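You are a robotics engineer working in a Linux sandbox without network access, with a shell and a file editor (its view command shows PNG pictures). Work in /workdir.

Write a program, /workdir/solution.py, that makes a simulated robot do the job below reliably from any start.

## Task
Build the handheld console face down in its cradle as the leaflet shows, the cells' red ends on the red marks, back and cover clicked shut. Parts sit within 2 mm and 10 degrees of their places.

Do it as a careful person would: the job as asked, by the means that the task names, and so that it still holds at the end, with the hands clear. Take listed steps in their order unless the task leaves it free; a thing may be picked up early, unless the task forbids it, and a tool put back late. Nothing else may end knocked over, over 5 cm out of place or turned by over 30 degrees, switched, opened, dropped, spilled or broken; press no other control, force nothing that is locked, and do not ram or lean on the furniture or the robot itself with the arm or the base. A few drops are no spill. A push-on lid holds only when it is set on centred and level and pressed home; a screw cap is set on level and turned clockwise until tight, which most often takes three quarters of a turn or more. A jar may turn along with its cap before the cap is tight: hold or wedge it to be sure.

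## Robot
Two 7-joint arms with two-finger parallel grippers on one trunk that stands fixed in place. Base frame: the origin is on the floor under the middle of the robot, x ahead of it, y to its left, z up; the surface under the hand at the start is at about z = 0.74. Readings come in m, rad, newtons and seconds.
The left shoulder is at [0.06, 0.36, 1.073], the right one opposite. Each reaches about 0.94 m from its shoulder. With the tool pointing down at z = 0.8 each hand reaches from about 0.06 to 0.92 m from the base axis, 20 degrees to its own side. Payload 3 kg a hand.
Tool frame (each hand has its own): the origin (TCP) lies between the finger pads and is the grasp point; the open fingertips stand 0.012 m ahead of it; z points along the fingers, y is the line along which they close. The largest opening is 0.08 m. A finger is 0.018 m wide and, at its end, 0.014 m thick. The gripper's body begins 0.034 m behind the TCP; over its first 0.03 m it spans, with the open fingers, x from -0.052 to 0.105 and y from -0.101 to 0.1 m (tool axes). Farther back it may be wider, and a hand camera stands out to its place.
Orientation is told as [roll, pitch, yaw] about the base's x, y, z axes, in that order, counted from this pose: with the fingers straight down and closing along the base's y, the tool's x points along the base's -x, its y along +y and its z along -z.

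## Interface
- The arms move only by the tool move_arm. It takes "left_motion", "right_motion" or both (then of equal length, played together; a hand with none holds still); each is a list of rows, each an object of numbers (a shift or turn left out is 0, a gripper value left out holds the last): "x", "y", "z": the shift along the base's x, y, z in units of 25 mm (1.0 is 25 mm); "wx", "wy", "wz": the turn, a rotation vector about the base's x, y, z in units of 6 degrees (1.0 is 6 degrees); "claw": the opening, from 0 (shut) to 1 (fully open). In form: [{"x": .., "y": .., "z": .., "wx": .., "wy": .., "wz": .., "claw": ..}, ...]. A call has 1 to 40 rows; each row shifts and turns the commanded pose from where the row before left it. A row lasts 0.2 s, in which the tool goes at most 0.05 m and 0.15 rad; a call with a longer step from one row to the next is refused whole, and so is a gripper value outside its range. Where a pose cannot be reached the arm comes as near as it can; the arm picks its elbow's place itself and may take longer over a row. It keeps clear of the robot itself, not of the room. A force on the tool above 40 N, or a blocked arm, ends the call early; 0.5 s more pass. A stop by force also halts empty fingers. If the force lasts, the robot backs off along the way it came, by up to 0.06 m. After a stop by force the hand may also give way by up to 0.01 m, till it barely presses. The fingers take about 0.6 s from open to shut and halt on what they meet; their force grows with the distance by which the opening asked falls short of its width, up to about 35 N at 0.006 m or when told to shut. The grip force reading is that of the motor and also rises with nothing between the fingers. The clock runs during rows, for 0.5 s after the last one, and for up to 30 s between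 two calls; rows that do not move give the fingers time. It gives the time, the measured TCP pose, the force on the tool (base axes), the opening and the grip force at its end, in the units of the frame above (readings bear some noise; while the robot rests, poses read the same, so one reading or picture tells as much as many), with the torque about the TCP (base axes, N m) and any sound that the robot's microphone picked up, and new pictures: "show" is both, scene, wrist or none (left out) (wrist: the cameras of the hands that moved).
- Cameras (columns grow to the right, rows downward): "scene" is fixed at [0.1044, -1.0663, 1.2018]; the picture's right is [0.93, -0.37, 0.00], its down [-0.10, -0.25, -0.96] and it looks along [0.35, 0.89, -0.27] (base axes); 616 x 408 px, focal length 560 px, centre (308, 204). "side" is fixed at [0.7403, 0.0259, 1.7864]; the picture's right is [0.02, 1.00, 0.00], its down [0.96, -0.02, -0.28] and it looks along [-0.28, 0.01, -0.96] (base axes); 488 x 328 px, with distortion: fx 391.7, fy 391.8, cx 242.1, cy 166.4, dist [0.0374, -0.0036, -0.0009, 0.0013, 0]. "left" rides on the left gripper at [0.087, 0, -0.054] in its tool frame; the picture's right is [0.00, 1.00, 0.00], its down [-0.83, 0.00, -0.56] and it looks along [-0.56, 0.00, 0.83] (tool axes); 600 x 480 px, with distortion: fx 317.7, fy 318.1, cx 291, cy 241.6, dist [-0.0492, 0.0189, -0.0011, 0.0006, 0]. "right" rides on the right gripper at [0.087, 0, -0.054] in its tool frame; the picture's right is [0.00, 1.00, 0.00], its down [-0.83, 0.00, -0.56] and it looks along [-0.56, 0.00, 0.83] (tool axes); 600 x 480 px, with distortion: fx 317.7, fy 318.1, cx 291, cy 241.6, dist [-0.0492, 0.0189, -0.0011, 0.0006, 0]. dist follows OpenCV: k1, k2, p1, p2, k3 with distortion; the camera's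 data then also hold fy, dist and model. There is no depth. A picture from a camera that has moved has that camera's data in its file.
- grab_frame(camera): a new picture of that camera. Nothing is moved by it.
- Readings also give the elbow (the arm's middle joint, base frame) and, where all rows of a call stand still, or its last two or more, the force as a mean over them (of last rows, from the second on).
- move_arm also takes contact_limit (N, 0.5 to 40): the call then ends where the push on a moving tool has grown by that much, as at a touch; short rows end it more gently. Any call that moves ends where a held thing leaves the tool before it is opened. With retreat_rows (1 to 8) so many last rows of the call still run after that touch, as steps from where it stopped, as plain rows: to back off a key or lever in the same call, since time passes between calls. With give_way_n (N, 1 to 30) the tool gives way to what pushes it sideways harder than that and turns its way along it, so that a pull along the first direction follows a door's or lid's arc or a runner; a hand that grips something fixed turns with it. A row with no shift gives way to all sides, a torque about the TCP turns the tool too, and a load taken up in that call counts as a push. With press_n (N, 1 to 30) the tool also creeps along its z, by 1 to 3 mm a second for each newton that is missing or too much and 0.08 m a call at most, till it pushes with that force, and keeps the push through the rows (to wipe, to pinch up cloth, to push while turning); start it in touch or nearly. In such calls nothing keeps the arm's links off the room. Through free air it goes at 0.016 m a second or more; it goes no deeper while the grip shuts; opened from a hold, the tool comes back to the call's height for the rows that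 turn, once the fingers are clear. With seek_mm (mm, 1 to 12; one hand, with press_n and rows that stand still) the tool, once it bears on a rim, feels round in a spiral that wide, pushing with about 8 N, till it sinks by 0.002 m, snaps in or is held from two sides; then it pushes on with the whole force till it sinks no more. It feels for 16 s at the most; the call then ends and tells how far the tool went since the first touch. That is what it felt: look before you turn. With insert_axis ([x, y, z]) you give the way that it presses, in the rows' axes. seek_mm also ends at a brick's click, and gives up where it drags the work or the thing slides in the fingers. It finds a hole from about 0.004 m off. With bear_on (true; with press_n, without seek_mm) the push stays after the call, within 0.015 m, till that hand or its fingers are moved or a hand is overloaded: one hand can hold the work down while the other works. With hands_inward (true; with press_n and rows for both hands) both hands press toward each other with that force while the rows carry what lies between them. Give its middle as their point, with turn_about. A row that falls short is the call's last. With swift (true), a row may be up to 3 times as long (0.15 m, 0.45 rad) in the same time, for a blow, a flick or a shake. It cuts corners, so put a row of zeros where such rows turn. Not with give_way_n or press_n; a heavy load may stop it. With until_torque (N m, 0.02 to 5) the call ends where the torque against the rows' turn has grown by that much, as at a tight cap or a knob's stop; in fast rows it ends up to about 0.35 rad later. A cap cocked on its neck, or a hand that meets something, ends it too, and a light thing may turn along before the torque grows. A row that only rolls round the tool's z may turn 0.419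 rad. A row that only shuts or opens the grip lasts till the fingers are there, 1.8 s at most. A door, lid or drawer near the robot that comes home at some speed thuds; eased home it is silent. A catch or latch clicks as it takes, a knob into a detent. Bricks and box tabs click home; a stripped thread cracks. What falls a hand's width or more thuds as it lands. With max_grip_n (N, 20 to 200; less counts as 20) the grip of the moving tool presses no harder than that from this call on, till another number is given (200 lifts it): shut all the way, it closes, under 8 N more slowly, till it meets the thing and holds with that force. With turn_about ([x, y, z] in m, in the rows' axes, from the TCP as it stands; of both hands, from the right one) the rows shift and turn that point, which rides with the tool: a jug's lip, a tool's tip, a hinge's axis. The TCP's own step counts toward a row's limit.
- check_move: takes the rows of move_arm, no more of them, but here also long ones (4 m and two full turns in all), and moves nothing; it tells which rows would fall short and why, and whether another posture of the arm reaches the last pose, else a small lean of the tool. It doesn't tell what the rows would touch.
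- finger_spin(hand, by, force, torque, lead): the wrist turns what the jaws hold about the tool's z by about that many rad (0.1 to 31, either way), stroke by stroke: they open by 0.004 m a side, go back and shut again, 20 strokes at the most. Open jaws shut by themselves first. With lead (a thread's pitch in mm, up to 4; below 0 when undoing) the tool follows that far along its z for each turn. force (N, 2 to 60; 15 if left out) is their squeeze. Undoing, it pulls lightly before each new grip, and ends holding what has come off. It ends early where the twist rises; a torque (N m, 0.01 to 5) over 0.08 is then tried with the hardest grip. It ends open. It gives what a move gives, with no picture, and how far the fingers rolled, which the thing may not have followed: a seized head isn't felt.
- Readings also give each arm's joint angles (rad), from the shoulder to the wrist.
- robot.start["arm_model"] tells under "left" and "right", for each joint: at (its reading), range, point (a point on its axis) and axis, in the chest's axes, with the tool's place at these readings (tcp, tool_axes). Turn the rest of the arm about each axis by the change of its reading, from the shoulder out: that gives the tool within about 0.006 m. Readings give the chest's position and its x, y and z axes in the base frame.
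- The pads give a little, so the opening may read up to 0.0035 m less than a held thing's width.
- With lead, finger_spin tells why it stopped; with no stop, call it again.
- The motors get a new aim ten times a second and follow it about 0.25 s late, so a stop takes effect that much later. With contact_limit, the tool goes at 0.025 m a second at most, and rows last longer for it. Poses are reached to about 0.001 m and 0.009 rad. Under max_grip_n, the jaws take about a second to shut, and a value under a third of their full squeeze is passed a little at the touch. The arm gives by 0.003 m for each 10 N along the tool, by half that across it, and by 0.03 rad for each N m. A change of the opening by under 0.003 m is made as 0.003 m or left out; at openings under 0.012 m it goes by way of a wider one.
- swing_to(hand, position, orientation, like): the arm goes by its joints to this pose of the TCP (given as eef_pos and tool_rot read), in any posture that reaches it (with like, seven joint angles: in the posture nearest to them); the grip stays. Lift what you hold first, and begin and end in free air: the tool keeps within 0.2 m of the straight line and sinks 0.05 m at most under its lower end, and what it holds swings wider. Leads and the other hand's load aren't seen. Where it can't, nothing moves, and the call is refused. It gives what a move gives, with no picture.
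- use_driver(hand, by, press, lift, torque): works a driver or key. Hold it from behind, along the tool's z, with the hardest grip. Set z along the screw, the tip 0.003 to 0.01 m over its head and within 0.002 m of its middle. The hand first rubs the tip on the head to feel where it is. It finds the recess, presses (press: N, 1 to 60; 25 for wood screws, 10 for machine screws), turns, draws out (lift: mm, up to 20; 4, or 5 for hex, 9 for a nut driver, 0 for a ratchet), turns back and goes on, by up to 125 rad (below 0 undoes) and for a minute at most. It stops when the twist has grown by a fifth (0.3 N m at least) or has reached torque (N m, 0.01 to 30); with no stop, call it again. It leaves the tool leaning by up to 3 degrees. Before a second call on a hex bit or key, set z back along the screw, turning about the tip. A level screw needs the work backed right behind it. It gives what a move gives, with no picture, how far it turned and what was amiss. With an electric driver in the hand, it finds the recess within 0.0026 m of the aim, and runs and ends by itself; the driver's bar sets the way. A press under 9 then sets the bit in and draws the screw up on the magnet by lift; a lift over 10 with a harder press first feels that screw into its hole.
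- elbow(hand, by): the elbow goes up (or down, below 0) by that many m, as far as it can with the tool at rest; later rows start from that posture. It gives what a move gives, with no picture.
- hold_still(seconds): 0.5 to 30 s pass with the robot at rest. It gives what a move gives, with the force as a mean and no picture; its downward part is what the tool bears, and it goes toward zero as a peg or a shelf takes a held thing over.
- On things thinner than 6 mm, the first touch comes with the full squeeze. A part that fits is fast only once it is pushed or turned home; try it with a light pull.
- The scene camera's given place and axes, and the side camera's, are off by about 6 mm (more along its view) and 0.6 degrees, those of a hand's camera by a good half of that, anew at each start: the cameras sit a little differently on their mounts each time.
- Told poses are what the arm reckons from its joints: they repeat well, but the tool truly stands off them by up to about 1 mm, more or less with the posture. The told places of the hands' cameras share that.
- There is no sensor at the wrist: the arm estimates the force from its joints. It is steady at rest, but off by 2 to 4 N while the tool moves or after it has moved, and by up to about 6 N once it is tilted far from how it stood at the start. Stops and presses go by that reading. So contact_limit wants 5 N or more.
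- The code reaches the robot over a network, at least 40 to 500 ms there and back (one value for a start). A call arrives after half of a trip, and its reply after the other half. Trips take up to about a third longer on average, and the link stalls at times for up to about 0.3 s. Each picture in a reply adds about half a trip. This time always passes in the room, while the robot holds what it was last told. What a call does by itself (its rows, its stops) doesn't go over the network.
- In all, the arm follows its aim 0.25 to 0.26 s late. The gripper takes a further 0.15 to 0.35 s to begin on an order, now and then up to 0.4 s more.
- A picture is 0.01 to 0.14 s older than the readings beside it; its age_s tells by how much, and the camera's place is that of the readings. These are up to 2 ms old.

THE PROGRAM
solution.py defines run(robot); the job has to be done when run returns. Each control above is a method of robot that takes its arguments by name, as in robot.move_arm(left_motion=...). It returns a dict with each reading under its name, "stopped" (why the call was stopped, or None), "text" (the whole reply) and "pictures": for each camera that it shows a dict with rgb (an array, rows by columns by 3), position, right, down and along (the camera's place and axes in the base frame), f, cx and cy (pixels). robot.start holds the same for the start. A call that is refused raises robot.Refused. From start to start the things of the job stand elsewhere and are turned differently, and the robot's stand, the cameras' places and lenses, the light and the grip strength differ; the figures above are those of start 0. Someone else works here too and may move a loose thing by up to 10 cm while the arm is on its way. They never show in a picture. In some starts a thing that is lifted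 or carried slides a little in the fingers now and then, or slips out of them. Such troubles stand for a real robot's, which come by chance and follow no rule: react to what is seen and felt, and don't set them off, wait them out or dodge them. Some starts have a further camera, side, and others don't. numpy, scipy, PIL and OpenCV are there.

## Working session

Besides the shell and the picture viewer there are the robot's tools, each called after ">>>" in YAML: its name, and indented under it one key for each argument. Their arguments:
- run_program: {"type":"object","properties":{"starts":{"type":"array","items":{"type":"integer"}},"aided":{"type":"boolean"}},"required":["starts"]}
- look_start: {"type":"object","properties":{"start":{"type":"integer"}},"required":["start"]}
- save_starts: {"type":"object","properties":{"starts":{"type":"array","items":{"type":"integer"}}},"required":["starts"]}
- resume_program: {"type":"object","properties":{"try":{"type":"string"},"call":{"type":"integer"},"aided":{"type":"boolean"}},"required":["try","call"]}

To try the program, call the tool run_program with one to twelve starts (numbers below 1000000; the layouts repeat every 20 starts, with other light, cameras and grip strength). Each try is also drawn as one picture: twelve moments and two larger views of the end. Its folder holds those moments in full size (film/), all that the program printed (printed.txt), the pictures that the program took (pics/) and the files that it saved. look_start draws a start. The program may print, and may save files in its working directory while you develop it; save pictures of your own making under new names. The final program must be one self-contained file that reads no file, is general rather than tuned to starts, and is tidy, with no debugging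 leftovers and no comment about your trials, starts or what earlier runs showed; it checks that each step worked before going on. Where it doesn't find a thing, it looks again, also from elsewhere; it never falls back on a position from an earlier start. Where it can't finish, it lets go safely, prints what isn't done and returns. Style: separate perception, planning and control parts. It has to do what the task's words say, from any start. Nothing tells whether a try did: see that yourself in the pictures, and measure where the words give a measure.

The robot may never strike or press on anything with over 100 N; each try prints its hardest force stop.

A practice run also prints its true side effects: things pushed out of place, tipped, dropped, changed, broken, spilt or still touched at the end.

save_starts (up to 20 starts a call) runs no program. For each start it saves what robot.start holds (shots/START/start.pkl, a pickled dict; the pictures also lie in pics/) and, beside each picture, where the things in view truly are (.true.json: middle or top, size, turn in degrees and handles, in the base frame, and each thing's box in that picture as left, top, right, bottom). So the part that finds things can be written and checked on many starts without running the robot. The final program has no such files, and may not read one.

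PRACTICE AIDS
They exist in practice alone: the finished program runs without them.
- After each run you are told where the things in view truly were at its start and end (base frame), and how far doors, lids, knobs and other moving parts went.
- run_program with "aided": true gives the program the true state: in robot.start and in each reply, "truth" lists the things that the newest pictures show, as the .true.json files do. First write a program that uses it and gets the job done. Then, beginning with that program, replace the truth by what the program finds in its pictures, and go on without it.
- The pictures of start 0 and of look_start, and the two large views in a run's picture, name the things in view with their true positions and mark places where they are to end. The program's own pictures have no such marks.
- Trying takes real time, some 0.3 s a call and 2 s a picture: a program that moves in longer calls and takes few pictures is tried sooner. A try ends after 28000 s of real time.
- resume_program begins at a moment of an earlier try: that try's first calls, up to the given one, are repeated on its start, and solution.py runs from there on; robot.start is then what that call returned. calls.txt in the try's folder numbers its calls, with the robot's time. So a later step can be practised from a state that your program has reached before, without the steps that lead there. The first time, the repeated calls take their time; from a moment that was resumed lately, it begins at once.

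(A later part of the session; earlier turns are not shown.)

```bash
cd /workdir; cat src/a_geom.py src/b_models.py
```

```text
from collections import namedtuple
from copy import copy
from functools import cached_property, lru_cache
from itertools import islice, product

import cv2
import numpy as np
from scipy.spatial import ConvexHull
from scipy.spatial.transform import Rotation

# ======================================================================
# Geometry. Lengths are in mm, angles in degrees, poses are 4 x 4 matrices.
# ======================================================================

EX, EY, EZ = np.eye(3)


def unit(v):
    return v / np.linalg.norm(v, axis=-1, keepdims=True)


def frame(position=(0, 0, 0), axes=np.eye(3)):
    pose = np.eye(4)
    pose[:3, :3], pose[:3, 3] = axes, position
    return pose


def turn(axis, degrees):
    return frame(axes=Rotation.from_rotvec(np.radians(degrees) * np.asarray(axis, float)).as_matrix())


def level(x, y, z, yaw=0.0):
    return frame((x, y, z)) @ turn(EZ, yaw)


def inverse(pose):
    return frame(-pose[:3, :3].T @ pose[:3, 3], pose[:3, :3].T)


def carry(pose, points):
    return np.asarray(points, float) @ pose[:3, :3].T + pose[:3, 3]


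def shifted(pose, by):
    return frame(pose[:3, 3] + by, pose[:3, :3])


def nudged(pose, twist):
    """The pose shifted by twist[:3] and turned about its own origin by twist[3:] (rad)."""
    return frame(pose[:3, 3] + twist[:3], Rotation.from_rotvec(twist[3:]).as_matrix() @ pose[:3, :3])


def twist_between(a, b):
    return np.r_[b[:3, 3] - a[:3, 3], Rotation.from_matrix(b[:3, :3] @ a[:3, :3].T).as_rotvec()]


def gap_between(a, b):
    """Distance and angle from one pose to another."""
    twist = twist_between(a, b)
    return np.linalg.norm(twist[:3]), np.degrees(np.linalg.norm(twist[3:]))


def yaw_of(pose):
    return np.degrees(np.arctan2(pose[1, 0] - pose[0, 1], pose[0, 0] + pose[1, 1]))


def tilt_of(pose):
    return np.degrees(np.arccos(np.clip(pose[2, 2], -1, 1)))


def wrap(degrees):
    return (degrees + 180) % 360 - 180


class Solid:
    """A box, or a cylinder round its z. Its role is 'body', 'hole' or 'print'."""

    def __init__(self, pose, half, is_round=False, role='body'):
        self.pose, self.half, self.is_round, self.role = pose, np.array(half, float), is_round, role

    def moved(self, pose):
        return Solid(pose @ self.pose, self.half, self.is_round, self.role)

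    def distance(self, points):
        """Signed distance of points from the surface, below zero inside."""
        p = (points - self.pose[:3, 3]) @ self.pose[:3, :3]
        if self.is_round:
            q = np.stack([np.hypot(p[..., 0], p[..., 1]) - self.half[0], abs(p[..., 2]) - self.half[2]], -1)
        else:
            q = abs(p) - self.half
        return np.linalg.norm(np.maximum(q, 0), axis=-1) + np.minimum(q.max(-1), 0)

    def pierce(self, starts, rays, margin):
        """How far along each ray it enters and leaves the solid, grown by the margin."""
        starts = (starts - self.pose[:3, 3]) @ self.pose[:3, :3]
        rays = rays @ self.pose[:3, :3] + 1e-7
        half = self.half + margin
        a, b = (-half - starts) / rays, (half - starts) / rays
        enter, leave = np.minimum(a, b).max(-1), np.maximum(a, b).min(-1)
        if self.is_round:
            starts, rays = starts[..., :2], rays[..., :2]
            square = (rays ** 2).sum(-1)
            middle = -(rays * starts).sum(-1) / square
            root = np.sqrt(np.maximum(middle ** 2 - ((starts ** 2).sum(-1) - half[0] ** 2) / square, 0))
            enter, leave = np.maximum(enter, middle - root), np.minimum(leave, middle + root)
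        return enter, leave

    def hides(self, points, eye, margin=-0.08):
        """Which of the points have this solid between themselves and the eye."""
        enter, leave = self.pierce(eye, points - eye, margin)
        return (enter < leave) & (enter < 1) & (leave > 0)

    def edges(self, step):
        """Points along the edges, each with the normals of the two faces that meet there."""
        rows = []
        ends = (-1, 1) if self.role == 'body' else (1,)
        if self.is_round:
            count = max(12, int(2 * np.pi * self.half[0] / step))
            angle = np.arange(count) * 2 * np.pi / count
            out = np.c_[np.cos(angle), np.sin(angle), 0 * angle]
            for s in ends:
                rows.append(np.stack([out * self.half[0] + s * self.half[2] * EZ, out, 0 * out + s * EZ], 1))
        else:
            axes = np.eye(3)
            for i, j, k in ((0, 1, 2), (1, 0, 2), (2, 0, 1))[:3 if self.role == 'body' else 2]:
                count = max(1, int(round(2 * self.half[i] / step)))
                line = ((np.arange(count) + 0.5) * 2 / count - 1)[:, None] * self.half[i] * axes[i]
                for sj in (-1, 1):
                    for sk in ends if k == 2 else (-1, 1):
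                        a, b = sj * axes[j], sk * axes[k]
                        rows.append(np.stack([line + (a + b) * self.half, 0 * line + a, 0 * line + b], 1))
        rows = np.concatenate(rows) @ self.pose[:3, :3].T
        return rows[:, 0] + self.pose[:3, 3], rows[:, 1], rows[:, 2]

    def limbs(self, eye, step):
        """The two outline lines of a cylinder's side, as points and tangents."""
        e = (eye - self.pose[:3, 3]) @ self.pose[:3, :3]
        spread = np.arccos(min(1.0, self.half[0] / max(np.hypot(e[0], e[1]), 1e-6)))
        count = max(1, int(round(2 * self.half[2] / step)))
        line = ((np.arange(count) + 0.5) * 2 / count - 1)[:, None] * self.half[2] * EZ
        angles = np.arctan2(e[1], e[0]) + np.array([-spread, spread])
        points = np.concatenate([line + self.half[0] * np.array([np.cos(a), np.sin(a), 0]) for a in angles])
        return carry(self.pose, points), np.tile(self.pose[:3, 2], (len(points), 1))

    def skin(self, step):
        """Points spread over the surface."""
        grid = np.stack(np.meshgrid(*[np.linspace(-h, h, int(2 * h / step) + 2) for h in self.half]), -1)
        points = grid.reshape(-1, 3)
        points = points[(abs(points) > self.half - 1e-6).any(1)]
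        if self.is_round:
            points[:, :2] *= (abs(points[:, :2]).max(1) / (np.hypot(*points[:, :2].T) + 1e-9))[:, None]
        return carry(self.pose, points)


def box(x, y, z, role='body'):
    """A box from its ranges; a single number r stands for (-r, r)."""
    low, high = np.array([sorted(r) if np.ndim(r) else (-r, r) for r in (x, y, z)], float).T
    return Solid(frame((low + high) / 2), (high - low) / 2, role=role)


def disc(x, y, radius, z, role='body'):
    return Solid(frame((x, y, (z[0] + z[1]) / 2)), (radius, radius, abs(z[1] - z[0]) / 2), True, role)


def rounded_block(x, y, height, radius):
    """The solids of a block whose upper and upright edges are rounded."""
    x, y, z = x - radius, y - radius, height - radius
    solids = [box(x + radius, y, (0, z)), box(x, y + radius, (0, z)), box(x, y, (0, height))]
    for s in (-1, 1):
        solids += [disc(s * x, -z, radius, (-y, y)).moved(turn(EX, -90)), disc(-z, s * y, radius, (-x, x)).moved(turn(EY, 90)),
                   disc(s * x, y, radius, (0, z)), disc(s * x, -y, radius, (0, z))]
    return solids


class Shape:
    """A rigid thing made of solids, with the points on its edges that a camera can follow."""

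    def __init__(self, solids, step=1.0):
        self.solids, self.step = solids, step
        self.bodies = [s for s in solids if s.role == 'body']
        points, tangents = [], []
        for solid in solids:
            p, a, b = solid.edges(step)
            filled = sum(self.contains(p + 0.1 * (i * a + j * b)).astype(int) for i in (-1, 1) for j in (-1, 1))
            real = filled == 2 if solid.role == 'print' else filled % 2 == 1
            points.append(p[real])
            tangents.append(np.cross(a, b)[real])
        self.points, self.tangents = np.concatenate(points), np.concatenate(tangents)
        self.skin = np.concatenate([s.skin(2 * step) for s in self.bodies])
        self.hull = self.skin[ConvexHull(self.skin).vertices]
        self.radius = np.linalg.norm(self.hull - (self.hull.min(0) + self.hull.max(0)) / 2, axis=1).max()

    def contains(self, points):
        inside = np.any([s.distance(points) < 0 for s in self.bodies], 0)
        for solid in self.solids:
            if solid.role == 'hole':
                inside &= solid.distance(points) > 0
        return inside

    def placed(self, pose):
        return [s.moved(pose) for s in self.bodies]

    def squeezed(self, direction, share):
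        """The shape with a share of its size along one of its axes."""
        scale = 1 - (1 - share) * np.round(direction) ** 2
        return Shape([Solid(frame(s.pose[:3, 3] * scale), s.half * (1 if s.is_round else scale), s.is_round, s.role)
                      for s in self.solids], self.step)

    def seen_edges(self, eye):
        """The edge points and tangents that an eye (in the shape's axes) sees."""
        limbs = [s.limbs(eye, self.step) for s in self.bodies if s.is_round]
        points = np.concatenate([self.points] + [p for p, _ in limbs])
        tangents = np.concatenate([self.tangents] + [t for _, t in limbs])
        seen = ~np.any([s.hides(points, eye) for s in self.bodies], 0)
        return points[seen], tangents[seen]
from a_geom import *

# ======================================================================
# The kit and its bench. Each part is drawn as it lies in the finished console,
# with its origin in the middle of its underside; x points to the shoulder keys.
# Seats and fixtures are told from the middle of the front shell's underside.
# ======================================================================

SIDES = (-1, 1)
TABLE, BOARD = -20.0, -6.0
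PROJECT_BOARD = box((-185, 125), 360, (TABLE, BOARD))
LEAFLET = box((0, 200), 210, (0, 330)).moved(frame((124, 0, TABLE)) @ turn(EY, 30.3))
BEYOND_TABLE = box((-3000, -248), 3000, (TABLE, TABLE + 1))
CRADLE = ([box((40.5 * s, 51.3 * s), 14, (BOARD, 8.6)) for s in SIDES]
          + [box(14, (80.8 * s, 91.3 * s), (BOARD, 8.6)) for s in SIDES])
FIXTURES = [box(1500, 1500, (TABLE - 20, TABLE)), PROJECT_BOARD, LEAFLET] + CRADLE


def front_shell_solids():
    solids = [box(40, 80, (0, 2.5)), box((-12, 28), 29, (0, 2.5), 'print'),
              box((-40, -37.5), 80, (0, 13.5)), box((37.5, 40), 40.5, (0, 13.5)),
              box((-12, 20), (-70, -38), (0, 6)), box((-10.5, 19.5), (38, 70), (0, 6)), box((-33, -21), 17, (0, 6)),
              box((-7.9, 15.9), (-58.4, -49.6), (-1, 6), 'hole'), box((-0.4, 8.4), (-65.9, -42.1), (-1, 6), 'hole'),
              disc(-2, 46, 5.3, (-1, 6), 'hole'), disc(11, 62, 5.3, (-1, 6), 'hole'),
              disc(-24.5, 55, 11.5, (0, 6)), disc(-24.5, 55, 9.4, (2.5, 6), 'hole')]
    for s in SIDES:
        solids += [box(40, (77.5 * s, 80 * s), (0, 13.5)), box((37.5, 40), (67.5 * s, 80 * s), (0, 13.5)),
                   box((-29.9, -24.1), (3.1 * s, 12.9 * s), (-1, 6), 'hole'), disc(25.6, 70 * s, 2.55, (0, 13.5)),
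                   box((-12, 28), (31.4 * s, 33.3 * s), (0, 6)), box((-16.4, -14.4), (20 * s, 30 * s), (0, 6)),
                   box((30.4, 32.5), (20 * s, 30 * s), (0, 6)), box((31.3, 33.5), (44 * s, 64 * s), (0, 8)),
                   box((34.3, 36.9), (20 * s, 34 * s), (0, 16.8)), box((-36.9, -34.3), (20 * s, 34 * s), (0, 16.8)),
                   box(8, (74.3 * s, 76.9 * s), (0, 16.8))]
    for y in (30, -60):
        solids += [disc(-25, y, 4, (0, 13.5)), disc(-25, y, 2, (0, 20))]
    for x, y in ((-6.5, 64), (15.5, 44), (-8.5, -41.5), (16.5, -66.5)):
        solids += [disc(x, y, 2.7, (0, 8.2)), disc(x, y, 1.5, (0, 12.6))]
    return solids


FRONT_SHELL = Shape(front_shell_solids(), 1.5)
SHELL_OUTLINE = Shape(FRONT_SHELL.solids[:3] + [box(40, (77.5 * s, 80 * s), (0, 13.5)) for s in SIDES], 2)


def back_shell_solids():
    solids = rounded_block(40, 80, 12, 3.2) + [box((25.2, 34.8), 29.8, (0, 12), 'print'), box(1, 22, (0, 18.5))]
    for s in SIDES:
        solids += [box(18.8, (27.2 * s, 29 * s), (0, 22)), box((-4 * s, -14 * s), (12 * s, 24 * s), (0, 12), 'print')]
        solids += [box((17 * t, 18.8 * t), (10 * s, 29 * s), (0, 22)) for t in SIDES]
    return solids


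def pad_solids(holes, domes):
    return ([box(16.5, 17, (0, 2))] + [disc(x, y, 1.9, (-1, 2), 'hole') for x, y in holes]
            + [disc(x, y, 3.3, (0, 4)) for x, y in domes] + [disc(x, y, 1.9, (0, 4), 'print') for x, y in domes])


class Hold:
    """Two opposite faces of a part that the fingers can pinch.

    The faces lie `width` apart round `middle`; `half` is their half length and half height. The angles are those of
    the closing line from the part's y; without any, it runs along the part's z. The fingertips overlap the faces by
    `bites` (least, most). A soft sheet is only squeezed a little, and the fingertips may graze what it lies on.
    """

    def __init__(self, width, middle, half, angles, bites, slides=(0,), soft=False):
        self.width, self.half, self.slides = width, np.array(half), slides
        self.soft = soft
        self.closing, self.graze = (width - 2.5, 1.6) if soft else (0.0, 0.0)
        self.from_above = angles is not None
        self.angles = [angle + flip for angle in (angles if self.from_above else [0]) for flip in (0, 180)]
        self.base = frame(middle) @ turn(EX, 0 if self.from_above else 90)
        self.bite, self.extra = bites[0], bites[1] - bites[0]


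class Part:
    """A part of the kit. `ways` are its turns that look and fit alike; `colours` tells the least share of each.

    One that clicks `lodges` so high over its seat till it is pushed. At its middle, where that is done, it is `crown` high.
    """

    def __init__(self, name, colours, solids, seat, ways, holds, marks=(), lodges=0.0, crown=None):
        self.name, self.colours, self.seat, self.ways, self.holds, self.marks = name, colours, seat, ways, holds, marks
        self.lodges, self.soft = lodges, holds[0].soft
        self.shape = Shape(solids, 0.8 if max(s.half.max() for s in solids) < 20 else 1.5)
        low, high = self.shape.hull.min(0), self.shape.hull.max(0)
        self.size = np.r_[high[:2] - low[:2], high[2]]
        self.middle, self.crown = self.size[2] / 2 * EZ, crown or self.size[2]
        self.skin = np.r_[self.shape.skin, self.shape.hull[self.shape.hull[:, 2] < low[2] + 0.01] * (1, 1, 0)]
        self.steadiness = 1.0 if self.size[:2].min() > 30 else 0.1

    @cached_property
    def nips(self):
        """Shallow holds on each solid of the part, for where the fingers cannot get at its proper ones."""
        nips = []
        for solid in self.shape.bodies:
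            x, y, z = solid.half
            across = [(2 * x, (1, z), range(0, 180, 15))] if solid.is_round else [(2 * y, (x, z), [0]), (2 * x, (y, z), [90])]
            for width, half, angles in across + [(2 * z, np.array([x, y]) * (0.7 if solid.is_round else 1), None)]:
                if width < 72:
                    nips.append(Hold(width, (0, 0, 0), half, angles, (1.4, 5), soft=self.soft and width > 10))
                    nips[-1].base = solid.pose @ nips[-1].base
        return nips

    def angle_between(self, a, b):
        """The least turn from one lie of the part to another."""
        likeness = np.einsum('ij,wij->w', a[:3, :3], b[:3, :3] @ self.ways[:, :3, :3]).max()
        return np.degrees(np.arccos(np.clip((likeness - 1) / 2, -1, 1)))

    def upright(self, pose):
        """The same lie of the part, told in the way that leans least."""
        return max((pose @ way for way in self.ways), key=lambda p: round(p[2, 2], 6))


def turns(count, axis=EZ, height=0.0):
    return np.array([frame(height * EZ) @ turn(axis, 360 * k / count) @ frame(-height * EZ) for k in range(count)])


ROUND = turns(24)
ALL_ANGLES = np.arange(0, 180, 7.5)


def kit():
    """The parts in the leaflet's order. The small ones are drawn without the chamfer at their foot."""
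    key = [disc(0, 0, 6.55, (8.2, 10)), disc(0, 0, 4.4, (0.5, 8.2))]
    cross = [disc(0, 0, 14, (8, 10)), box(11.3, 3.85, (1.2, 8)), box(3.85, 11.3, (1.2, 8))]
    shoulder = [box((-4.5, -1.7), 15.35, (1, 10)), box((-1.7, 4.5), 13, (1, 10)),
                box((-2.2, -1.2), 13, (-5, -1), 'print').moved(turn(EX, 180))]
    strip = [box(4.55, 16.05, (8.7, 10)), box(2.5, (3.45, 12.5), (1, 8.7)), box(2.5, (-12.5, -3.45), (1, 8.7))]
    speaker = [disc(0, 0, 9, (0.5, 3)), disc(0, 0, 6.9, (3, 8))]
    screen = [box(22.1, 31.1, (0.4, 5.5)), box((5.1, 22.1), 11, (0, 5.5), 'print')]
    teal = pad_solids([(-11, 10), (11, -10)], [(6.5, 8), (-6.5, -8)])
    purple = pad_solids([(-12.5, 12.5), (12.5, -12.5)], [(8, 0), (-8, 0), (0, 8), (0, -8)])
    circuit = [box(31, 72, (0, 1.6)), box((5.4, 18.9), 27.8, (0, 8.6)),
               disc(-25, 30, 2.4, (-1, 1.6), 'hole'), disc(-25, -60, 2.4, (-1, 1.6), 'hole')]
    cell = [s.moved(frame((0, 0, 7)) @ turn(EX, -90))
            for s in (disc(0, 0, 6.8, (-25, 23.8)), disc(0, 0, 2.5, (23.8, 25)), disc(0, 0, 6.8, (-25, 11), 'print'))]

    dark, yellow, banded = dict(black=0.3, grey=0), dict(yellow=0.3, orange=0), dict(black=0.3, red=0.06, grey=0)
    red_end = [('red', (0, 17, 7))]
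    by_flange = [Hold(13, (0, 0, 9), (1, 1), ALL_ANGLES, (2.4, 6)), Hold(10, (0, 0, 5), (3.5, 3.5), None, (3, 6))]
    by_sides = [Hold(9, (0, 0, 5), (13, 5), [90], (3, 6)), Hold(31, (-3, 0, 5), (1.5, 5), [0], (4, 8)),
                Hold(26, (1.4, 0, 5), (3.1, 5), [0], (3, 5)), Hold(10, (0, 0, 5), (4.5, 13), None, (3.5, 7))]
    by_edges = [Hold(33, (0, 0, 1), (17, 1), [90], (2.4, 3.2), (0, -4, 4, -8, 8), soft=True),
                Hold(34, (0, 0, 1), (16.5, 1), [0], (2.4, 3.2), (0, -4, 4, -8, 8), soft=True)]
    by_ends = [Hold(50, (0, 0, 7), (2.5, 2.5), [0], (4, 5.5))]
    return [
        Part('blue key', dict(blue=0.3), key, level(-2, 46, -2), ROUND, by_flange),
        Part('red key', dict(red=0.3), key, level(11, 62, -2), ROUND, by_flange),
        Part('cross key', dark, cross, level(4, -54, -2), turns(4),
             [Hold(28, (0, 0, 9), (1, 1), ALL_ANGLES, (2.4, 6)), Hold(10, (0, 0, 5), (7, 7), None, (6, 10))]),
        Part('left shoulder key', dark, shoulder, level(38.5, 54, 2.7), turns(1), by_sides),
        Part('right shoulder key', dark, shoulder, level(38.5, -54, 2.7), turns(1), by_sides),
        Part('start key strip', dict(white=0.3, grey=0), strip, level(-27, 0, -2.5), turns(2),
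             [Hold(9, (0, 0, 9.25), (16, 0.75), [90], (2.4, 6)),
              Hold(32, (0, 0, 9.25), (4.5, 0.75), [0], (2.4, 6), (0, -5, 5)),
              Hold(10, (0, 0, 5), (2.5, 12.5), None, (3, 5))]),
        Part('loudspeaker', dict(black=0.1, grey=0, white=0), speaker, level(-24.5, 55, 3.3), ROUND,
             [Hold(13.8, (0, 0, 5.5), (1, 2.5), ALL_ANGLES, (2.4, 4.2)),
              Hold(18, (0, 0, 1.5), (1, 1.5), ALL_ANGLES, (2.2, 8)), Hold(8, (0, 0, 4), (5.5, 5.5), None, (4, 8))]),
        Part('screen', dict(orange=0.04, tan=0, grey=0, white=0), screen, level(8, 0, 3.3), turns(1),
             [Hold(62, (0, 0, 2.75), (22, 2.75), [0], (2.6, 4.5), (0, -4.5, 4.5)),
              Hold(44, (0, 0, 2.75), (31, 2.75), [90], (2.6, 4.5))]),
        Part('teal pad', dict(teal=0.3), teal, level(4.5, 54, 8.2), turns(2), by_edges),
        Part('purple pad', dict(purple=0.3), purple, level(4, -54, 8.2), turns(2), by_edges),
        Part('circuit board', dict(green=0.3), circuit, level(0, 0, 13.5), turns(1),
             [Hold(13.5, (12.15, 0, 5.1), (27.8, 3.5), [90], (4, 6)),
              Hold(55.6, (12.15, 0, 5.1), (6.75, 3.5), [0], (4, 6))]),
        Part('back shell', yellow, back_shell_solids(), level(0, 0, 14.3), turns(1),
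             [Hold(58, (0, 0, 17), (18, 5), [0], (6.5, 8.5))], lodges=1.2, crown=18.7),
        Part('near cell', banded, cell, level(-9, 0, 26.3), turns(72, EY, 7), by_ends, red_end, lodges=5.6),
        Part('far cell', banded, cell, level(9, 0, 26.3, 180), turns(72, EY, 7), by_ends, red_end, lodges=5.6),
        Part('cover', yellow, rounded_block(22, 32, 18, 2.5), level(0, 0, 26.1), turns(2),
             [Hold(44, (0, 0, 9), (32, 9), [90], (10, 13)), Hold(64, (0, 0, 9), (22, 9), [0], (10, 13))],
             lodges=1.2)]
```

```bash
cd /workdir; cat src/c_hand.py src/d_vision.py
```

```text
from b_models import *

# ======================================================================
# The hand, in the tool's axes.
# ======================================================================

DOWN = np.diag([-1.0, 1.0, -1.0, 1.0])
TIP = 12.2
FINGER_HALF, FINGER_THICK, FULL_OPENING = 8.75, 14.5, 80.0
LENS = frame((87, 0, -54)) @ turn(EY, -34.2) @ turn(EZ, 90)
PALM = [box(32, 101, (-100, -34)), box((-52, -32), 13, (-80, -40)), box((32, 99), 25, (-85, -47)),
        box((32, 108), 25, (-85, -62)), disc(0, 0, 65, (-160, -100)), disc(0, 0, 110, (-260, -175))]


def hand_pose(position, yaw=0.0, pitch=0.0):
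    """Fingers down; at no yaw the camera is on the robot's side, and pitch raises it."""
    return frame(position) @ turn(EZ, yaw) @ turn(EY, pitch) @ DOWN


def fingertips(inner, outer=None):
    """The room that the fingertips take while they go from one opening to another."""
    outer = inner if outer is None else outer
    return [box(FINGER_HALF, (s * inner / 2, s * (outer / 2 + FINGER_THICK)), (-5.6, TIP)) for s in SIDES]


def shanks(opening):
    return [box(10.5, (s * (opening / 2 + 8), s * (opening / 2 + 27)), (-34, -5.6)) for s in SIDES]
from c_hand import *

# ======================================================================
# Perception: fitting a shape's edges to pictures.
# ======================================================================

FAINT = 0.06


def sample(image, pixels, method=cv2.INTER_LINEAR):
    """The image's values at an array of pixel places, rows by columns by 2."""
    return cv2.remap(image, np.float32(pixels), None, method)


# The rays on which materials lie in log(R/G), log(B/G), with the board's mat as the origin.
PALETTE = dict(mat=[(-0.05, 0), (0.01, 0)], table=[(-0.25, -0.1), (-0.5, -0.14), (-2.5, -0.19)],
               grey=[(0.13, -0.06), (0.2, -0.13)], teal=[(-0.65, -0.07), (-2.5, -0.05)],
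               blue=[(-0.02, 0.3), (-0.2, 0.5), (-1, 0.8)], purple=[(0.36, 0.25), (0.9, 1.1)],
               red=[(0.6, -0.1), (2.5, -0.35)], yellow=[(0.37, -0.68), (0.55, -2.5)], tan=[(0.33, -0.3), (0.44, -0.52)],
               orange=[(0.56, -0.45), (0.8, -1.4)], green=[(-0.08, -0.27), (-1.3, -0.9)])
COLOURS = list(PALETTE) + ['black', 'white']


@lru_cache(maxsize=None)
def palette_chart():
    """The nearest material for each chroma, in steps of 0.01 from -2.5."""
    chart = np.zeros((len(PALETTE), 501, 501), np.uint8)
    for layer, ray in zip(chart, PALETTE.values()):
        cv2.polylines(layer, [np.int32(np.rint(np.array(ray) * 100 + 250))], False, 1)
    return np.argmin([cv2.distanceTransform(1 - layer, cv2.DIST_L2, 5) for layer in chart], 0).astype(np.uint8)


def share(labels, colours):
    return np.isin(labels, [COLOURS.index(name) for name in colours]).mean()


class View:
    """A picture from a hand's camera, with the hand as it stood."""

    def __init__(self, picture, hand, opening, mount, mat_colour):
        self.rgb, self.mat_colour = np.asarray(picture['rgb']), mat_colour
        self.smooth = cv2.GaussianBlur(self.rgb.astype(np.float32), (0, 0), 0.7)
        self.hand, self.opening, self.pose = hand, opening, hand @ mount
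        self.focal = np.array([picture['f'], picture.get('fy', picture['f'])])
        self.centre = np.array([picture['cx'], picture['cy']])
        self.distortion = np.array(picture.get('dist', np.zeros(5)), float)

    @property
    def eye(self):
        return self.pose[:3, 3]

    @property
    def fingers(self):
        return [s.moved(self.hand) for s in fingertips(self.opening) + shanks(self.opening)]

    def project(self, points):
        p = (points - self.eye) @ self.pose[:3, :3]
        flat = np.clip(p[..., :2] / np.maximum(p[..., 2:], 1.0), -2, 2)
        x, y = flat[..., 0], flat[..., 1]
        k1, k2, p1, p2, k3 = self.distortion
        r = x * x + y * y
        bent = [x * k + 2 * p1 * x * y + p2 * (r + 2 * x * x), y * k + 2 * p2 * x * y + p1 * (r + 2 * y * y)]
        return np.stack(bent, -1) * self.focal + self.centre

    def rays(self, pixels):
        flat = (np.atleast_2d(pixels) - self.centre) / self.focal
        flat = cv2.undistortPoints(flat[:, None], np.eye(3), self.distortion)[:, 0]
        return unit(np.c_[flat, np.ones(len(flat))] @ self.pose[:3, :3].T)

    def on_level(self, pixels, z):
        rays = self.rays(pixels)
        return self.eye + rays * ((z - self.eye[2]) / np.minimum(rays[:, 2:], -0.05))

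    def shows(self, pixels, margin=3):
        return ((pixels > margin) & (pixels < np.array(self.rgb.shape[1::-1]) - 1 - margin)).all(-1)

    def edges_of(self, shape, pose, blockers=()):
        """The shape's edge points and tangents (its own axes) that nothing hides from this camera."""
        points, tangents = shape.seen_edges(carry(inverse(pose), self.eye))
        placed = carry(pose, points)
        seen = self.shows(self.project(placed))
        for solid, margin in [(s, 0.3) for s in self.fingers] + [(s, -0.05) for s in blockers]:
            seen &= ~solid.hides(placed, self.eye, margin)
        return points[seen], tangents[seen]

    @cached_property
    def ray_grid(self):
        """The rays of every third pixel."""
        rows, columns = np.mgrid[1:self.rgb.shape[0]:3, 1:self.rgb.shape[1]:3]
        return self.rays(np.c_[columns.ravel(), rows.ravel()]).reshape(*rows.shape, 3)

    def covered(self, solids, margin, floor):
        """The pixels on which these solids, grown by the margin, lie in front of a floor at this height."""
        ends = self.eye + self.ray_grid * ((floor - self.eye[2]) / np.minimum(self.ray_grid[..., 2:], -0.05))
        mask = np.any([solid.hides(ends, self.eye, margin) for solid in solids], 0)
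        return cv2.resize(np.float32(mask), self.rgb.shape[1::-1]) > 0.5

    @cached_property
    def labels(self):
        """Each pixel's place in COLOURS. Black and white are told by the light on the bench round about."""
        image = (cv2.GaussianBlur(self.smooth, (0, 0), 0.7) + 2) / self.mat_colour
        a, b = (np.clip(np.rint(np.log(image[..., k] / image[..., 1]) * 100 + 250), 0, 500).astype(int) for k in (0, 2))
        labels = palette_chart()[b, a]
        mat, table, grey = (labels == COLOURS.index(name) for name in ('mat', 'table', 'grey'))
        light, bench = image[..., 1] / np.where(table, 0.7, 1).astype(np.float32), np.float32(mat | table)
        shade = light / (cv2.blur(light * bench, (75, 75)) + 0.01) * (cv2.blur(bench, (75, 75)) + 0.01)
        labels[(mat | table) & (shade < 0.5) | grey & (shade < 0.72)] = COLOURS.index('black')
        labels[grey & (shade > 1.02)] = COLOURS.index('white')
        return labels

    def coloured(self, colours):
        return np.isin(self.labels, [COLOURS.index(name) for name in colours])

    @cached_property
    def ridges(self):
        """The picture's edges as ridges of one height and width, each with its direction as a doubled angle."""
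        image = cv2.GaussianBlur(self.smooth, (0, 0), 0.5)
        scale = 1 / (image.mean(2, keepdims=True) + 25)
        gy, gx = (np.gradient(image, axis=k) * scale for k in (0, 1))
        doubled = np.stack([(gx * gx - gy * gy).sum(2), (2 * gx * gy).sum(2)], -1)
        power, angle = np.linalg.norm(doubled, axis=2), np.arctan2(doubled[..., 1], doubled[..., 0]) / 2
        across, places = np.stack([np.cos(angle), np.sin(angle)], -1), np.indices(power.shape)[::-1].transpose(1, 2, 0)
        crest = (power >= sample(power, places + across)) & (power > sample(power, places - across))
        return 2.2 * cv2.GaussianBlur(doubled * (crest / (power + FAINT ** 2))[..., None].astype(np.float32), (0, 0), 0.9)

    def support(self, points, tangents):
        """How well an edge in the picture bears out each edge point (poses by points), from about 0 to 1."""
        pixels = self.project(points)
        x, y = np.moveaxis(unit(self.project(points + 0.1 * tangents) - pixels + 1e-12), -1, 0)
        return (sample(self.ridges, pixels) * np.stack([y * y - x * x, -2 * x * y], -1)).sum(-1)

    def find_edges(self, points, tangents, reach):
        """Looks across each edge point for the picture's edge, up to reach pixels away.

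        Gives its offset in pixels, its weight, and the pixels by which the point crosses the edge per mm.
        """
        pixels = self.project(points)
        along = unit(self.project(points + 0.1 * tangents) - pixels + 1e-12)
        across = np.c_[-along[:, 1], along[:, 0]]
        steps = np.arange(-reach - 1, reach + 1.01, 0.5)
        line = pixels[:, None] + steps[:, None] * across[:, None]
        profile = np.mean([sample(self.smooth, line + k * along[:, None], cv2.INTER_CUBIC) for k in (-1, 0, 1)], 0)
        slope = np.linalg.norm(profile[:, 2:] - profile[:, :-2], axis=2) / (profile.mean((1, 2))[:, None] + 25)
        before, here, after, steps = slope[:, :-2], slope[:, 1:-1], slope[:, 2:], steps[2:-2]
        score = ((here >= before) & (here > after)) * np.sqrt(abs(here)) * np.exp(-0.5 * (steps / (0.6 * reach)) ** 2)
        best = np.arange(len(points)), score.argmax(1)
        before, here, after = before[best], here[best], after[best]
        offset = steps[best[1]] + 0.25 * np.clip((before - after) / np.minimum(before - 2 * here + after, -1e-6), -1, 1)
        found = (score[best] > 0) & self.shows(pixels, reach + 2)
        weight = found * here ** 2 / (here ** 2 + FAINT ** 2) / (1 + (offset / (0.3 * reach)) ** 2) ** 2
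        gradient = np.stack([((self.project(points + 0.05 * e) - pixels) * across).sum(1) / 0.05 for e in np.eye(3)], 1)
        return offset, weight, gradient


def stiffness(spread, axes=np.eye(3)):
    """The weight of a belief in a pose, from its spread in mm and degrees along the given axes."""
    both = np.kron(np.eye(2), axes)
    return both @ np.diag((np.array(spread, float) * np.repeat([1, np.pi / 180], 3)) ** -2) @ both.T


def supports(views, shape, poses, blockers=()):
    """How well the pictures' edges bear out each of some poses that lie close together."""
    poses = np.array(poses)
    found = [np.zeros((len(poses), 1))]
    for view in views:
        points, tangents = view.edges_of(shape, poses[len(poses) // 2], blockers)
        if len(points):
            axes = poses[:, :3, :3].transpose(0, 2, 1)
            found.append(view.support(points @ axes + poses[:, None, :3, 3], tangents @ axes))
    return np.concatenate(found, 1).mean(1)


def scan(views, shape, pose, directions, reach, step, blockers=()):
    """The best of the poses that are shifted from this one along the directions, and its support."""
    run = np.arange(-int(reach / step), int(reach / step) + 1) * step
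    poses = [shifted(pose, np.dot(amounts, directions)) for amounts in product(run, repeat=len(directions))]
    scores = supports(views, shape, poses, blockers)
    return poses[scores.argmax()], scores.max()


def fit(views, shape, pose, belief, reaches=(4, 3, 2, 2), blockers=(), believed=None):
    """The pose near the given one at which the shape's edges lie on the pictures', and its support."""
    believed = pose if believed is None else believed
    for turn_number, reach in enumerate(reaches):
        if turn_number % 2 == 0:
            edges = [(view, *view.edges_of(shape, pose, blockers)) for view in views]
        normal, pull = belief.copy(), belief @ twist_between(pose, believed)
        for view, points, tangents in edges:
            if len(points):
                points = carry(pose, points)
                offset, weight, gradient = view.find_edges(points, tangents @ pose[:3, :3].T, reach)
                rows = np.c_[gradient, np.cross(points - pose[:3, 3], gradient)]
                normal += rows.T @ (rows * weight[:, None])
                pull += rows.T @ (weight * offset)
        pose = nudged(pose, np.linalg.solve(normal, pull))
    return pose, supports(views, shape, [pose], blockers)[0]


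def calibrate(views, shape, pose, mount, reaches, height_spread=30.0):
    """Fits the level shape's pose and the camera's mount together; each view may be off a little by itself."""
    slop = np.array([twist_between(view.hand @ mount, view.pose) for view in views])
    for reach in reaches:
        normal = np.zeros((12 + slop.size,) * 2)
        pull = np.zeros(len(normal))
        normal[:6, :6] = stiffness((30, 30, height_spread, 0.002, 0.002, 30))
        normal[6:12, 6:12] = stiffness((5, 5, 5, 1, 1, 1))
        normal[12:, 12:] = np.kron(np.eye(len(views)), stiffness((0.15, 0.15, 0.15, 0.02, 0.02, 0.02)))
        pull[12:] = -normal[12:, 12:] @ slop.ravel()
        for i, view in enumerate(views):
            view.pose = nudged(view.hand @ mount, slop[i])
            points, tangents = view.edges_of(shape, pose)
            points = carry(pose, points)
            offset, weight, gradient = view.find_edges(points, tangents @ pose[:3, :3].T, reach)
            by_camera = -np.c_[gradient, np.cross(points - view.eye, gradient)]
            rows = np.zeros((len(points), len(normal)))
            rows[:, :6] = np.c_[gradient, np.cross(points - pose[:3, 3], gradient)]
            rows[:, 6:12] = by_camera @ np.kron(np.eye(2), view.hand[:3, :3])
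            rows[:, 12 + 6 * i:18 + 6 * i] = by_camera
            normal += 0.3 * rows.T @ (rows * weight[:, None])
            pull += 0.3 * rows.T @ (weight * offset)
        change = np.linalg.solve(normal, pull)
        pose, mount, slop = nudged(pose, change[:6]), nudged(mount, change[6:12]), slop + change[12:].reshape(-1, 6)
    for view in views:
        view.pose = view.hand @ mount
    return pose, mount
```

```bash
cd /workdir; cat src/e_find.py
```

```text
from d_vision import *

# ======================================================================
# Perception: finding the shell and the loose parts.
# ======================================================================


def yellowness(view):
    return (view.smooth[..., 0] - view.smooth[..., 2]) / (view.smooth.sum(2) + 20)


def spot_shell(view, height, yaws=range(-30, 31, 2)):
    """The likeness and rough pose of what looks most like the front shell: a lone yellow frame round a window."""
    cell, low = 2.0, np.array([250.0, -400, height + 6])
    places = low + cell * np.stack(np.mgrid[0:350, 0:400, 0:1], -1)[:, :, 0]
    plan = np.float32(sample(yellowness(view), view.project(places)) > 0.13)
    offsets = cell * np.stack(np.mgrid[-55:56, -55:56, 0:1], -1)[:, :, 0]
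    found = []
    for yaw in yaws:
        x, y, _ = np.moveaxis(carry(turn(EZ, -yaw), offsets), -1, 0)
        outside, window = np.maximum(abs(x) - 40, abs(y) - 80), (abs(x - 8) < 20) & (abs(y) < 29)
        zones = (((outside < 0) & ~window, 1), (window, -0.5), ((outside > 0) & (outside < 20), -1))
        scores = cv2.filter2D(plan, -1, np.float32(sum(sign * zone / zone.sum() for zone, sign in zones)))
        best = np.unravel_index(scores.argmax(), scores.shape)
        found.append((scores[best], level(*places[best][:2], height, yaw)))
    return max(found, key=lambda f: f[0])


def mat_colour(view, shell):
    """The colour of the board's mat round the shell, as this camera sees it."""
    pixels = view.project(carry(shell, [(x, y, BOARD) for x in (-80, -65, 65, 80) for y in range(-100, 101, 5)]))
    return np.median(sample(view.smooth, pixels[view.shows(pixels)][None])[0], 0)


def line_up(view, shell, rough):
    """Moves the view's camera so that its picture of the shell falls on the shell's supposed pose."""
    seen = shell
    if rough:
        plain = copy(view)
        plain.smooth = np.repeat(50 + 200 * yellowness(view)[..., None], 3, 2)
        seen = spot_shell(view, shell[2, 3], [yaw_of(shell)])[1]
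        seen = fit([plain], SHELL_OUTLINE, seen, stiffness((5, 5, 5, 0.2, 0.2, 2)), (12, 10, 8, 6, 4))[0]
    starts = [scan([view], FRONT_SHELL, shifted(seen, depth * unit(view.eye - seen[:3, 3])), view.pose[:3, :2].T, 3, 0.6)
              for depth in (-4, 0, 4)]
    fits = [fit([view], FRONT_SHELL, pose, stiffness((2, 2, 2, 0.3, 0.3, 1)), (3, 3, 2, 2)) for pose, _ in starts]
    view.pose = shell @ inverse(max(fits, key=lambda f: f[1])[0]) @ view.pose


def shell_and_mount(views, shell, mount):
    """The shell's pose and the camera's mount from pictures all round the shell, and the worst picture's support."""
    for attempt in range(4):
        for view in views:
            line_up(view, shell, rough=attempt == 0)
        shell, mount = calibrate(views, FRONT_SHELL, shell, mount, (2, 4, 3, 2, 2, 2))
        worst = min(supports([view], FRONT_SHELL, [shell])[0] for view in views)
        if attempt and worst > 0.4:
            break
    return shell, mount, worst


def thick(view, shell, mask, narrowest):
    """The mask without long stretches that are narrower than so many mm."""
    width = max(3, int(narrowest * view.focal[0] / (view.eye[2] - shell[2, 3]) / 2) * 2 + 1)
    mask = cv2.morphologyEx(np.uint8(mask), cv2.MORPH_CLOSE, cv2.getStructuringElement(cv2.MORPH_CROSS, (3, 3)))
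    brush = cv2.getStructuringElement(cv2.MORPH_ELLIPSE, (width, width))
    return mask & cv2.dilate(cv2.morphologyEx(mask, cv2.MORPH_OPEN, brush), brush)


def outlines_in(mask):
    return [outline[:, 0] for outline in cv2.findContours(mask, cv2.RETR_EXTERNAL, cv2.CHAIN_APPROX_SIMPLE)[0]]


Spot = namedtuple('Spot', 'doubt middle outline cut')


class Bench:
    """What is known of the bench: where the cradle stands, how the front shell lies in the play that this leaves it,
    the parts seated in the shell, and boxes round the loose things."""

    def __init__(self, cradle):
        self.cradle, self.shell, self.seated, self.boxes = cradle, cradle, [], []

    def placed(self, solids):
        return [solid.moved(self.cradle) for solid in solids]

    def solids_of(self, parts):
        return [solid for part in parts for solid in part.shape.placed(self.shell @ part.seat)]

    def console(self):
        return FRONT_SHELL.placed(self.shell) + self.solids_of(self.seated)

    def fixed(self):
        return self.placed(FIXTURES) + self.console()

    def blockers(self, place, radius):
        """The fixed things that may hide some of a part with this radius at this place."""
        return [solid for solid in self.placed([PROJECT_BOARD] + CRADLE) + self.console() if solid.distance(place) < radius + 25]

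    def uppermost(self):
        """The shape of the shell that shows from above, its pose on the front shell, and the parts that lie on it."""
        for count, part in enumerate(self.seated, 1):
            if part.name == 'back shell':
                return part.shape, part.seat, self.seated[count:]
        return FRONT_SHELL, np.eye(4), self.seated

    def follow_shell(self, views, blockers):
        """Takes the shell's pose from these pictures; tells whether they show it in its cradle."""
        shape, seat, parts = self.uppermost()
        blockers, run = self.solids_of(parts) + blockers, np.arange(-1.5, 1.6, 0.5)
        poses = [self.cradle @ level(x, y, 0, yaw) @ seat for yaw, x, y in product(np.arange(-2.7, 2.8, 0.3), run, run)]
        pose, support = fit(views, shape, poses[supports(views, shape, poses, blockers).argmax()],
                            stiffness((1, 1, 0.7, 0.1, 0.1, 0.4)), (3, 3, 2, 2, 2, 2), blockers)
        if support > 0.22:
            self.shell = pose @ inverse(seat)
        log('   shell', tw(self.cradle, pose @ inverse(seat)), '%.2f' % support)  #dev
        return support > 0.22

    def ground(self, point):
        """The height of the table, the board or the shell's plates under a point."""
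        x, y, _ = carry(inverse(self.cradle), point)
        on_board = PROJECT_BOARD.distance(np.array([x, y, BOARD])) < 1
        return self.cradle[2, 3] + (6 if self.on_console(point) else BOARD if on_board else TABLE)

    def rested(self, part, pose):
        """The pose set down on the table or the board, if it is very nearly there."""
        points = carry(pose, part.skin)
        lowest = points[points[:, 2].argmin()]
        gap = lowest[2] - self.ground(carry(pose, part.middle))
        flat = flattened(part, pose)[1] < 1
        return shifted(pose, -gap * EZ) if flat and abs(gap) < 3.5 and not self.on_console(lowest) else pose

    def on_console(self, point):
        return (abs(carry(inverse(self.cradle), point)[:2]) < (40, 80)).all()

    def off_board(self, point):
        return PROJECT_BOARD.distance(carry(inverse(self.cradle), point))

    def hidden(self, view, screens):
        """The pixels that show the fingers, the leaflet, what is beyond the table, or one of the screens."""
        return view.covered(view.fingers + self.placed([LEAFLET, BEYOND_TABLE]) + screens, 1.5, self.cradle[2, 3] + TABLE)

    def console_screens(self):
        large = [solid for solid in self.solids_of(self.seated) if solid.half.max() > 17]
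        return [box(40, 80, (BOARD, 14)).moved(self.shell)] + self.placed(CRADLE) + large

    def screens_for(self, part, place):
        """The solids that could be mistaken for the part round a place: within the console, only those of its colours."""
        if not self.on_console(place):
            return self.console_screens()
        return self.placed(CRADLE) + self.solids_of(p for p in self.uppermost()[2] if set(p.colours) & set(part.colours))

    def footprint(self, view, outline, height):
        """The level pose and the sides of the rectangle round an outline, for a thing seen at this height."""
        z = self.ground(view.on_level(outline.mean(0), self.cradle[2, 3])[0]) + height
        (x, y), sides, yaw = cv2.minAreaRect(np.float32(view.on_level(outline, z)[:, :2]))
        return level(x, y, z, yaw), np.array(sides) + 0.01

    def spots(self, view, part, screens=None):
        """The patches of the picture that could be the part, the least doubtful first."""
        hidden = self.hidden(view, self.console_screens() if screens is None else screens)
        hidden[[0, -1]] = hidden[:, [0, -1]] = True
        telling = [name for name, least in part.colours.items() if least and name != 'black']
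        mask = (thick(view, self.cradle, view.coloured(part.colours) & ~hidden, 4.5)
                | thick(view, self.cradle, view.coloured(telling) & ~hidden, 0))
        spots = []
        for outline in outlines_in(mask):
            pose, sides = self.footprint(view, outline, 0.7 * part.size[2])
            ratios = np.log(np.sort(sides) / np.sort(part.size)[1:])
            if ratios.sum() > -1.8:
                patch = cv2.fillPoly(np.zeros(hidden.shape, np.uint8), [outline], 1)
                inside, ring = view.labels[patch > 0], cv2.dilate(patch, np.ones((9, 9))) > patch
                doubt = (abs(ratios) * np.where(ratios < 0, (0.6, 1.0), (0.5, 1.5))).sum() + 0.3 * hidden[ring].any()
                doubt += sum(0.5 * max(0, 1 - share(inside, [name]) / least) for name, least in part.colours.items() if least)
                doubt += ('white' not in part.colours) * share(inside, ['white'])
                doubt += 0.8 * max(0, 0.7 - share(view.labels[ring], ['mat', 'table', 'tan', 'black']))
                spots.append(Spot(doubt + self.off_board(pose[:3, 3]) / 300, pose[:3, 3], outline, hidden[ring].any()))
        return sorted(spots, key=lambda spot: spot.doubt)

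    def note(self, view, screens=()):
        """Renews the boxes round the compact things that a picture from above shows; the screens get none."""
        def plainly_shown(solid):
            corners = solid.skin(1000)
            return view.shows(view.project(corners)).all() and not any(f.hides(corners, view.eye).any() for f in view.fingers)

        self.boxes = [solid for solid in self.boxes if not plainly_shown(solid)
                      and all(solid.distance(screen.pose[:3, 3]) > 0 for screen in screens)]
        mask = ~(view.coloured(['mat', 'table']) | self.hidden(view, self.console_screens() + list(screens)))
        for outline in outlines_in(thick(view, self.cradle, mask, 7.5)):
            pose, sides = self.footprint(view, outline, 6)
            compact = cv2.contourArea(outline) > 0.45 * np.prod(cv2.minAreaRect(outline)[1])
            on_table = carry(inverse(self.cradle), pose[:3, 3])[0] > -230 and self.off_board(pose[:3, 3]) < 150
            if compact and on_table and sides.max() < 260:
                self.boxes.append(box(*sides / 2, (-6, np.clip(0.6 * sides.min(), 12, 28) - 6)).moved(pose))


def tangent_planes(view, outline):
    """Planes through the camera that touch an outline from all sides, as outward normals and offsets."""
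    rays = view.rays(outline) @ view.pose[:3, :3]
    angles = np.arange(24) * np.pi / 12
    across = np.c_[np.cos(angles), np.sin(angles)]
    reach = (across @ (rays[:, :2] / rays[:, 2:]).T).max(1) + 0.3 / view.focal[0]
    normals = unit(np.c_[across, -reach]) @ view.pose[:3, :3].T
    return normals, normals @ view.eye


def misfit_of(misses, part):
    return np.log(1 + (misses / (0.04 * part.shape.radius + 0.4)) ** 2).mean(-1)


def poses_within(part, normals, offsets, middle):
    """Unlike poses in which the part touches the planes from inside, the best first."""
    hull, radius = part.shape.hull - part.middle, part.shape.radius
    axes = np.concatenate([turns(24)[:, :3, :3], Rotation.random(250, random_state=0).as_matrix()])
    middles = np.tile(middle, (len(axes), 1))
    for scale in (0.4, 0.3, 0.2, 0.15, 0.1, 0.07, 0.05, 0.04, 0.04, 0.04):
        arms = hull[(normals @ axes @ hull.T).argmax(2)] @ axes.transpose(0, 2, 1)
        misses = offsets - ((arms + middles[:, None]) * normals).sum(2)
        rows = np.concatenate([0 * arms + normals, np.cross(arms, normals) / radius], 2)
        weighed = rows.transpose(0, 2, 1) / (1 + (misses[:, None] / (scale * radius + 0.4)) ** 2)
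        change = np.linalg.solve(weighed @ rows + 0.1 * np.eye(6), weighed @ misses[..., None])[..., 0]
        middles, axes = middles + change[:, :3], Rotation.from_rotvec(change[:, 3:] / radius).as_matrix() @ axes
    misfits = misfit_of(misses, part)
    found, left = [], np.argsort(misfits)[:np.sum(misfits < misfits.min() + 0.8)]
    while len(left) and len(found) < 16:
        found.append(frame(middles[left[0]], axes[left[0]]) @ frame(-part.middle))
        likeness = np.einsum('nij,wij->nw', axes[left], axes[left[0]] @ part.ways[:, :3, :3]).max(1)
        left = left[likeness < 1 + 2 * np.cos(np.radians(20))]
    return found


def evidence(views, shape, pose, blockers):
    """The length of the shape's edges that the pictures bear out, less a share of all of it, per mm of its radius."""
    total = 0.0
    for view in views:
        points, tangents = view.edges_of(shape, pose, blockers)
        if len(points):
            points, tangents = carry(pose, points), tangents @ pose[:3, :3].T
            lengths = np.linalg.norm(np.cross(tangents, unit(points - view.eye)), axis=1) * shape.step
            total += lengths @ (view.support(points[None], tangents[None])[0] - 0.25)
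    return total / shape.radius / len(views)


def spun(views, part, pose, reach, blockers=()):
    """The pose turned about its z to where the pictures bear it out best."""
    poses = [pose @ turn(EZ, angle) for angle in np.arange(-reach, reach + 0.1, 2.5)]
    return max(poses, key=lambda p: evidence(views, part.shape, p, blockers))


def marks_shown(views, part, pose):
    """The share of the part's coloured marks that show where this pose would have them."""
    shown = []
    for view, (colour, place) in product(views, part.marks):
        pixel = view.project(carry(pose, place))
        if view.shows(pixel):
            shown.append(view.labels[round(pixel[1]), round(pixel[0])] == COLOURS.index(colour))
    return np.mean(shown) if shown else 0.0


def flattened(part, pose):
    """The pose turned so that the part lies flat on the side that is most nearly down, and by what angle."""
    axis = max(np.r_[pose[:3, :3].T, -pose[:3, :3].T], key=lambda a: a[2])
    turned = nudged(pose @ frame(part.middle), np.r_[0, 0, 0, np.cross(axis, EZ) / np.sinc(np.arccos(min(1, axis[2])) / np.pi)])
    return turned @ frame(-part.middle), np.degrees(np.arccos(min(1, axis[2])))


Sighting = namedtuple('Sighting', 'worth support pose')


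def locate(views, outlines, part, middle, blockers, expected=None):
    """The sightings of the part that fit its outlines and edges in the views, the best first."""
    normals, offsets = (np.concatenate(x) for x in zip(*map(tangent_planes, views, outlines)))
    random = np.random.default_rng(0)

    def tried(pose, lean):
        pose, support = fit(views, part.shape, pose, stiffness((2, 2, 2, lean, lean, 6)), (5, 4, 3, 2, 2, 2), blockers)
        pose = part.upright(pose)
        misfit = misfit_of(offsets - (carry(pose, part.shape.hull) @ normals.T).max(0), part)
        likely = 0.5 * (lean < 1) + part.steadiness * (tilt_of(pose) < 45) + 2 * marks_shown(views, part, pose)
        likely += expected is not None and part.angle_between(expected, pose) < 50
        return Sighting(evidence(views, part.shape, pose, blockers) - misfit + likely, support, pose)

    def tries(pose):
        flat, angle = flattened(part, part.upright(pose))
        return [tried(pose, 6)] + ([tried(flat, 0.001)] if angle < 15 else [])

    def ranked(sightings):
        return sorted(sightings, key=lambda sighting: -sighting.worth)

    guesses = poses_within(part, normals, offsets, middle)
    guesses += [level(*carry(pose, part.middle)[:2], middle[2] - 0.7 * part.size[2], yaw_of(pose)) for pose in guesses[:2]]
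    if expected is not None:
        flat = flattened(part, expected)[0]
        guesses.append(shifted(flat, carry(guesses[0], part.middle) - carry(flat, part.middle)))
    found = ranked(sum(map(tries, guesses), []))
    for count in range(40):
        if count >= 6 and found[0].support > 0.48:
            break
        jolt = random.normal(0, np.r_[1.2, 1.2, 1.2, 3.5 / np.sqrt(part.size @ part.size - part.size ** 2)])
        chosen = found[random.integers(min(len(found), 1 + count % 4 * 2))].pose
        found = ranked(found + tries(chosen @ nudged(frame(part.middle), jolt) @ frame(-part.middle)))
    return ranked(found + tries(spun(views, part, found[0].pose, 45, blockers)))


def pose_near(views, part, seat, blockers):
    """The pose at or a little over its seat at which the pictures bear the part out best, and its support."""
    belief = stiffness((1.5, 1.5, 3, 8, 8, 3))
    fits = [fit(views, part.shape, shifted(seat, height * EZ), belief, (4, 4, 3, 2, 2, 2), blockers) for height in (0, 2, 4, 6.5)]
    return max(fits, key=lambda f: evidence(views, part.shape, f[0], blockers))


def in_hand(view, part, hold, held, directions, reach, spread):
    """The held part's pose in the hand and its support, sought along these axes of the tool round the supposed pose."""
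    shape, axes = part.shape, view.hand[:3, :3]
    if hold.soft:
        shape = shape.squeezed(held[1, :3], view.opening / hold.width)
    pose = scan([view], shape, view.hand @ held, np.array(directions) @ axes.T, reach, 0.4)[0]
    pose, support = fit([view], shape, pose, stiffness(spread, axes), (3, 3, 2, 2, 2, 2))
    return inverse(view.hand) @ pose, support


def as_gripped(view, part, hold, held):
    """Closing fingers draw a part in a little, but don't move it across their pads."""
    return in_hand(view, part, hold, held, [EZ], 4, (0.1, 0.3, 1, 0.7, 0.7, 0.7))


def as_carried(view, part, hold, held):
    """One picture shows well how a part has moved across the line of sight."""
    across = unit(np.cross(EY, carry(held, part.middle) - LENS[:3, 3]))
    return in_hand(view, part, hold, held, [across], 8, (0.5, 0.5, 0.5, 2, 2, 2))


def shift_of(part, a, b):
    """How far the part's outline moves, on average, from one pose to another."""
    return np.linalg.norm(carry(a, part.shape.hull) - carry(b, part.shape.hull), axis=1).mean()
```

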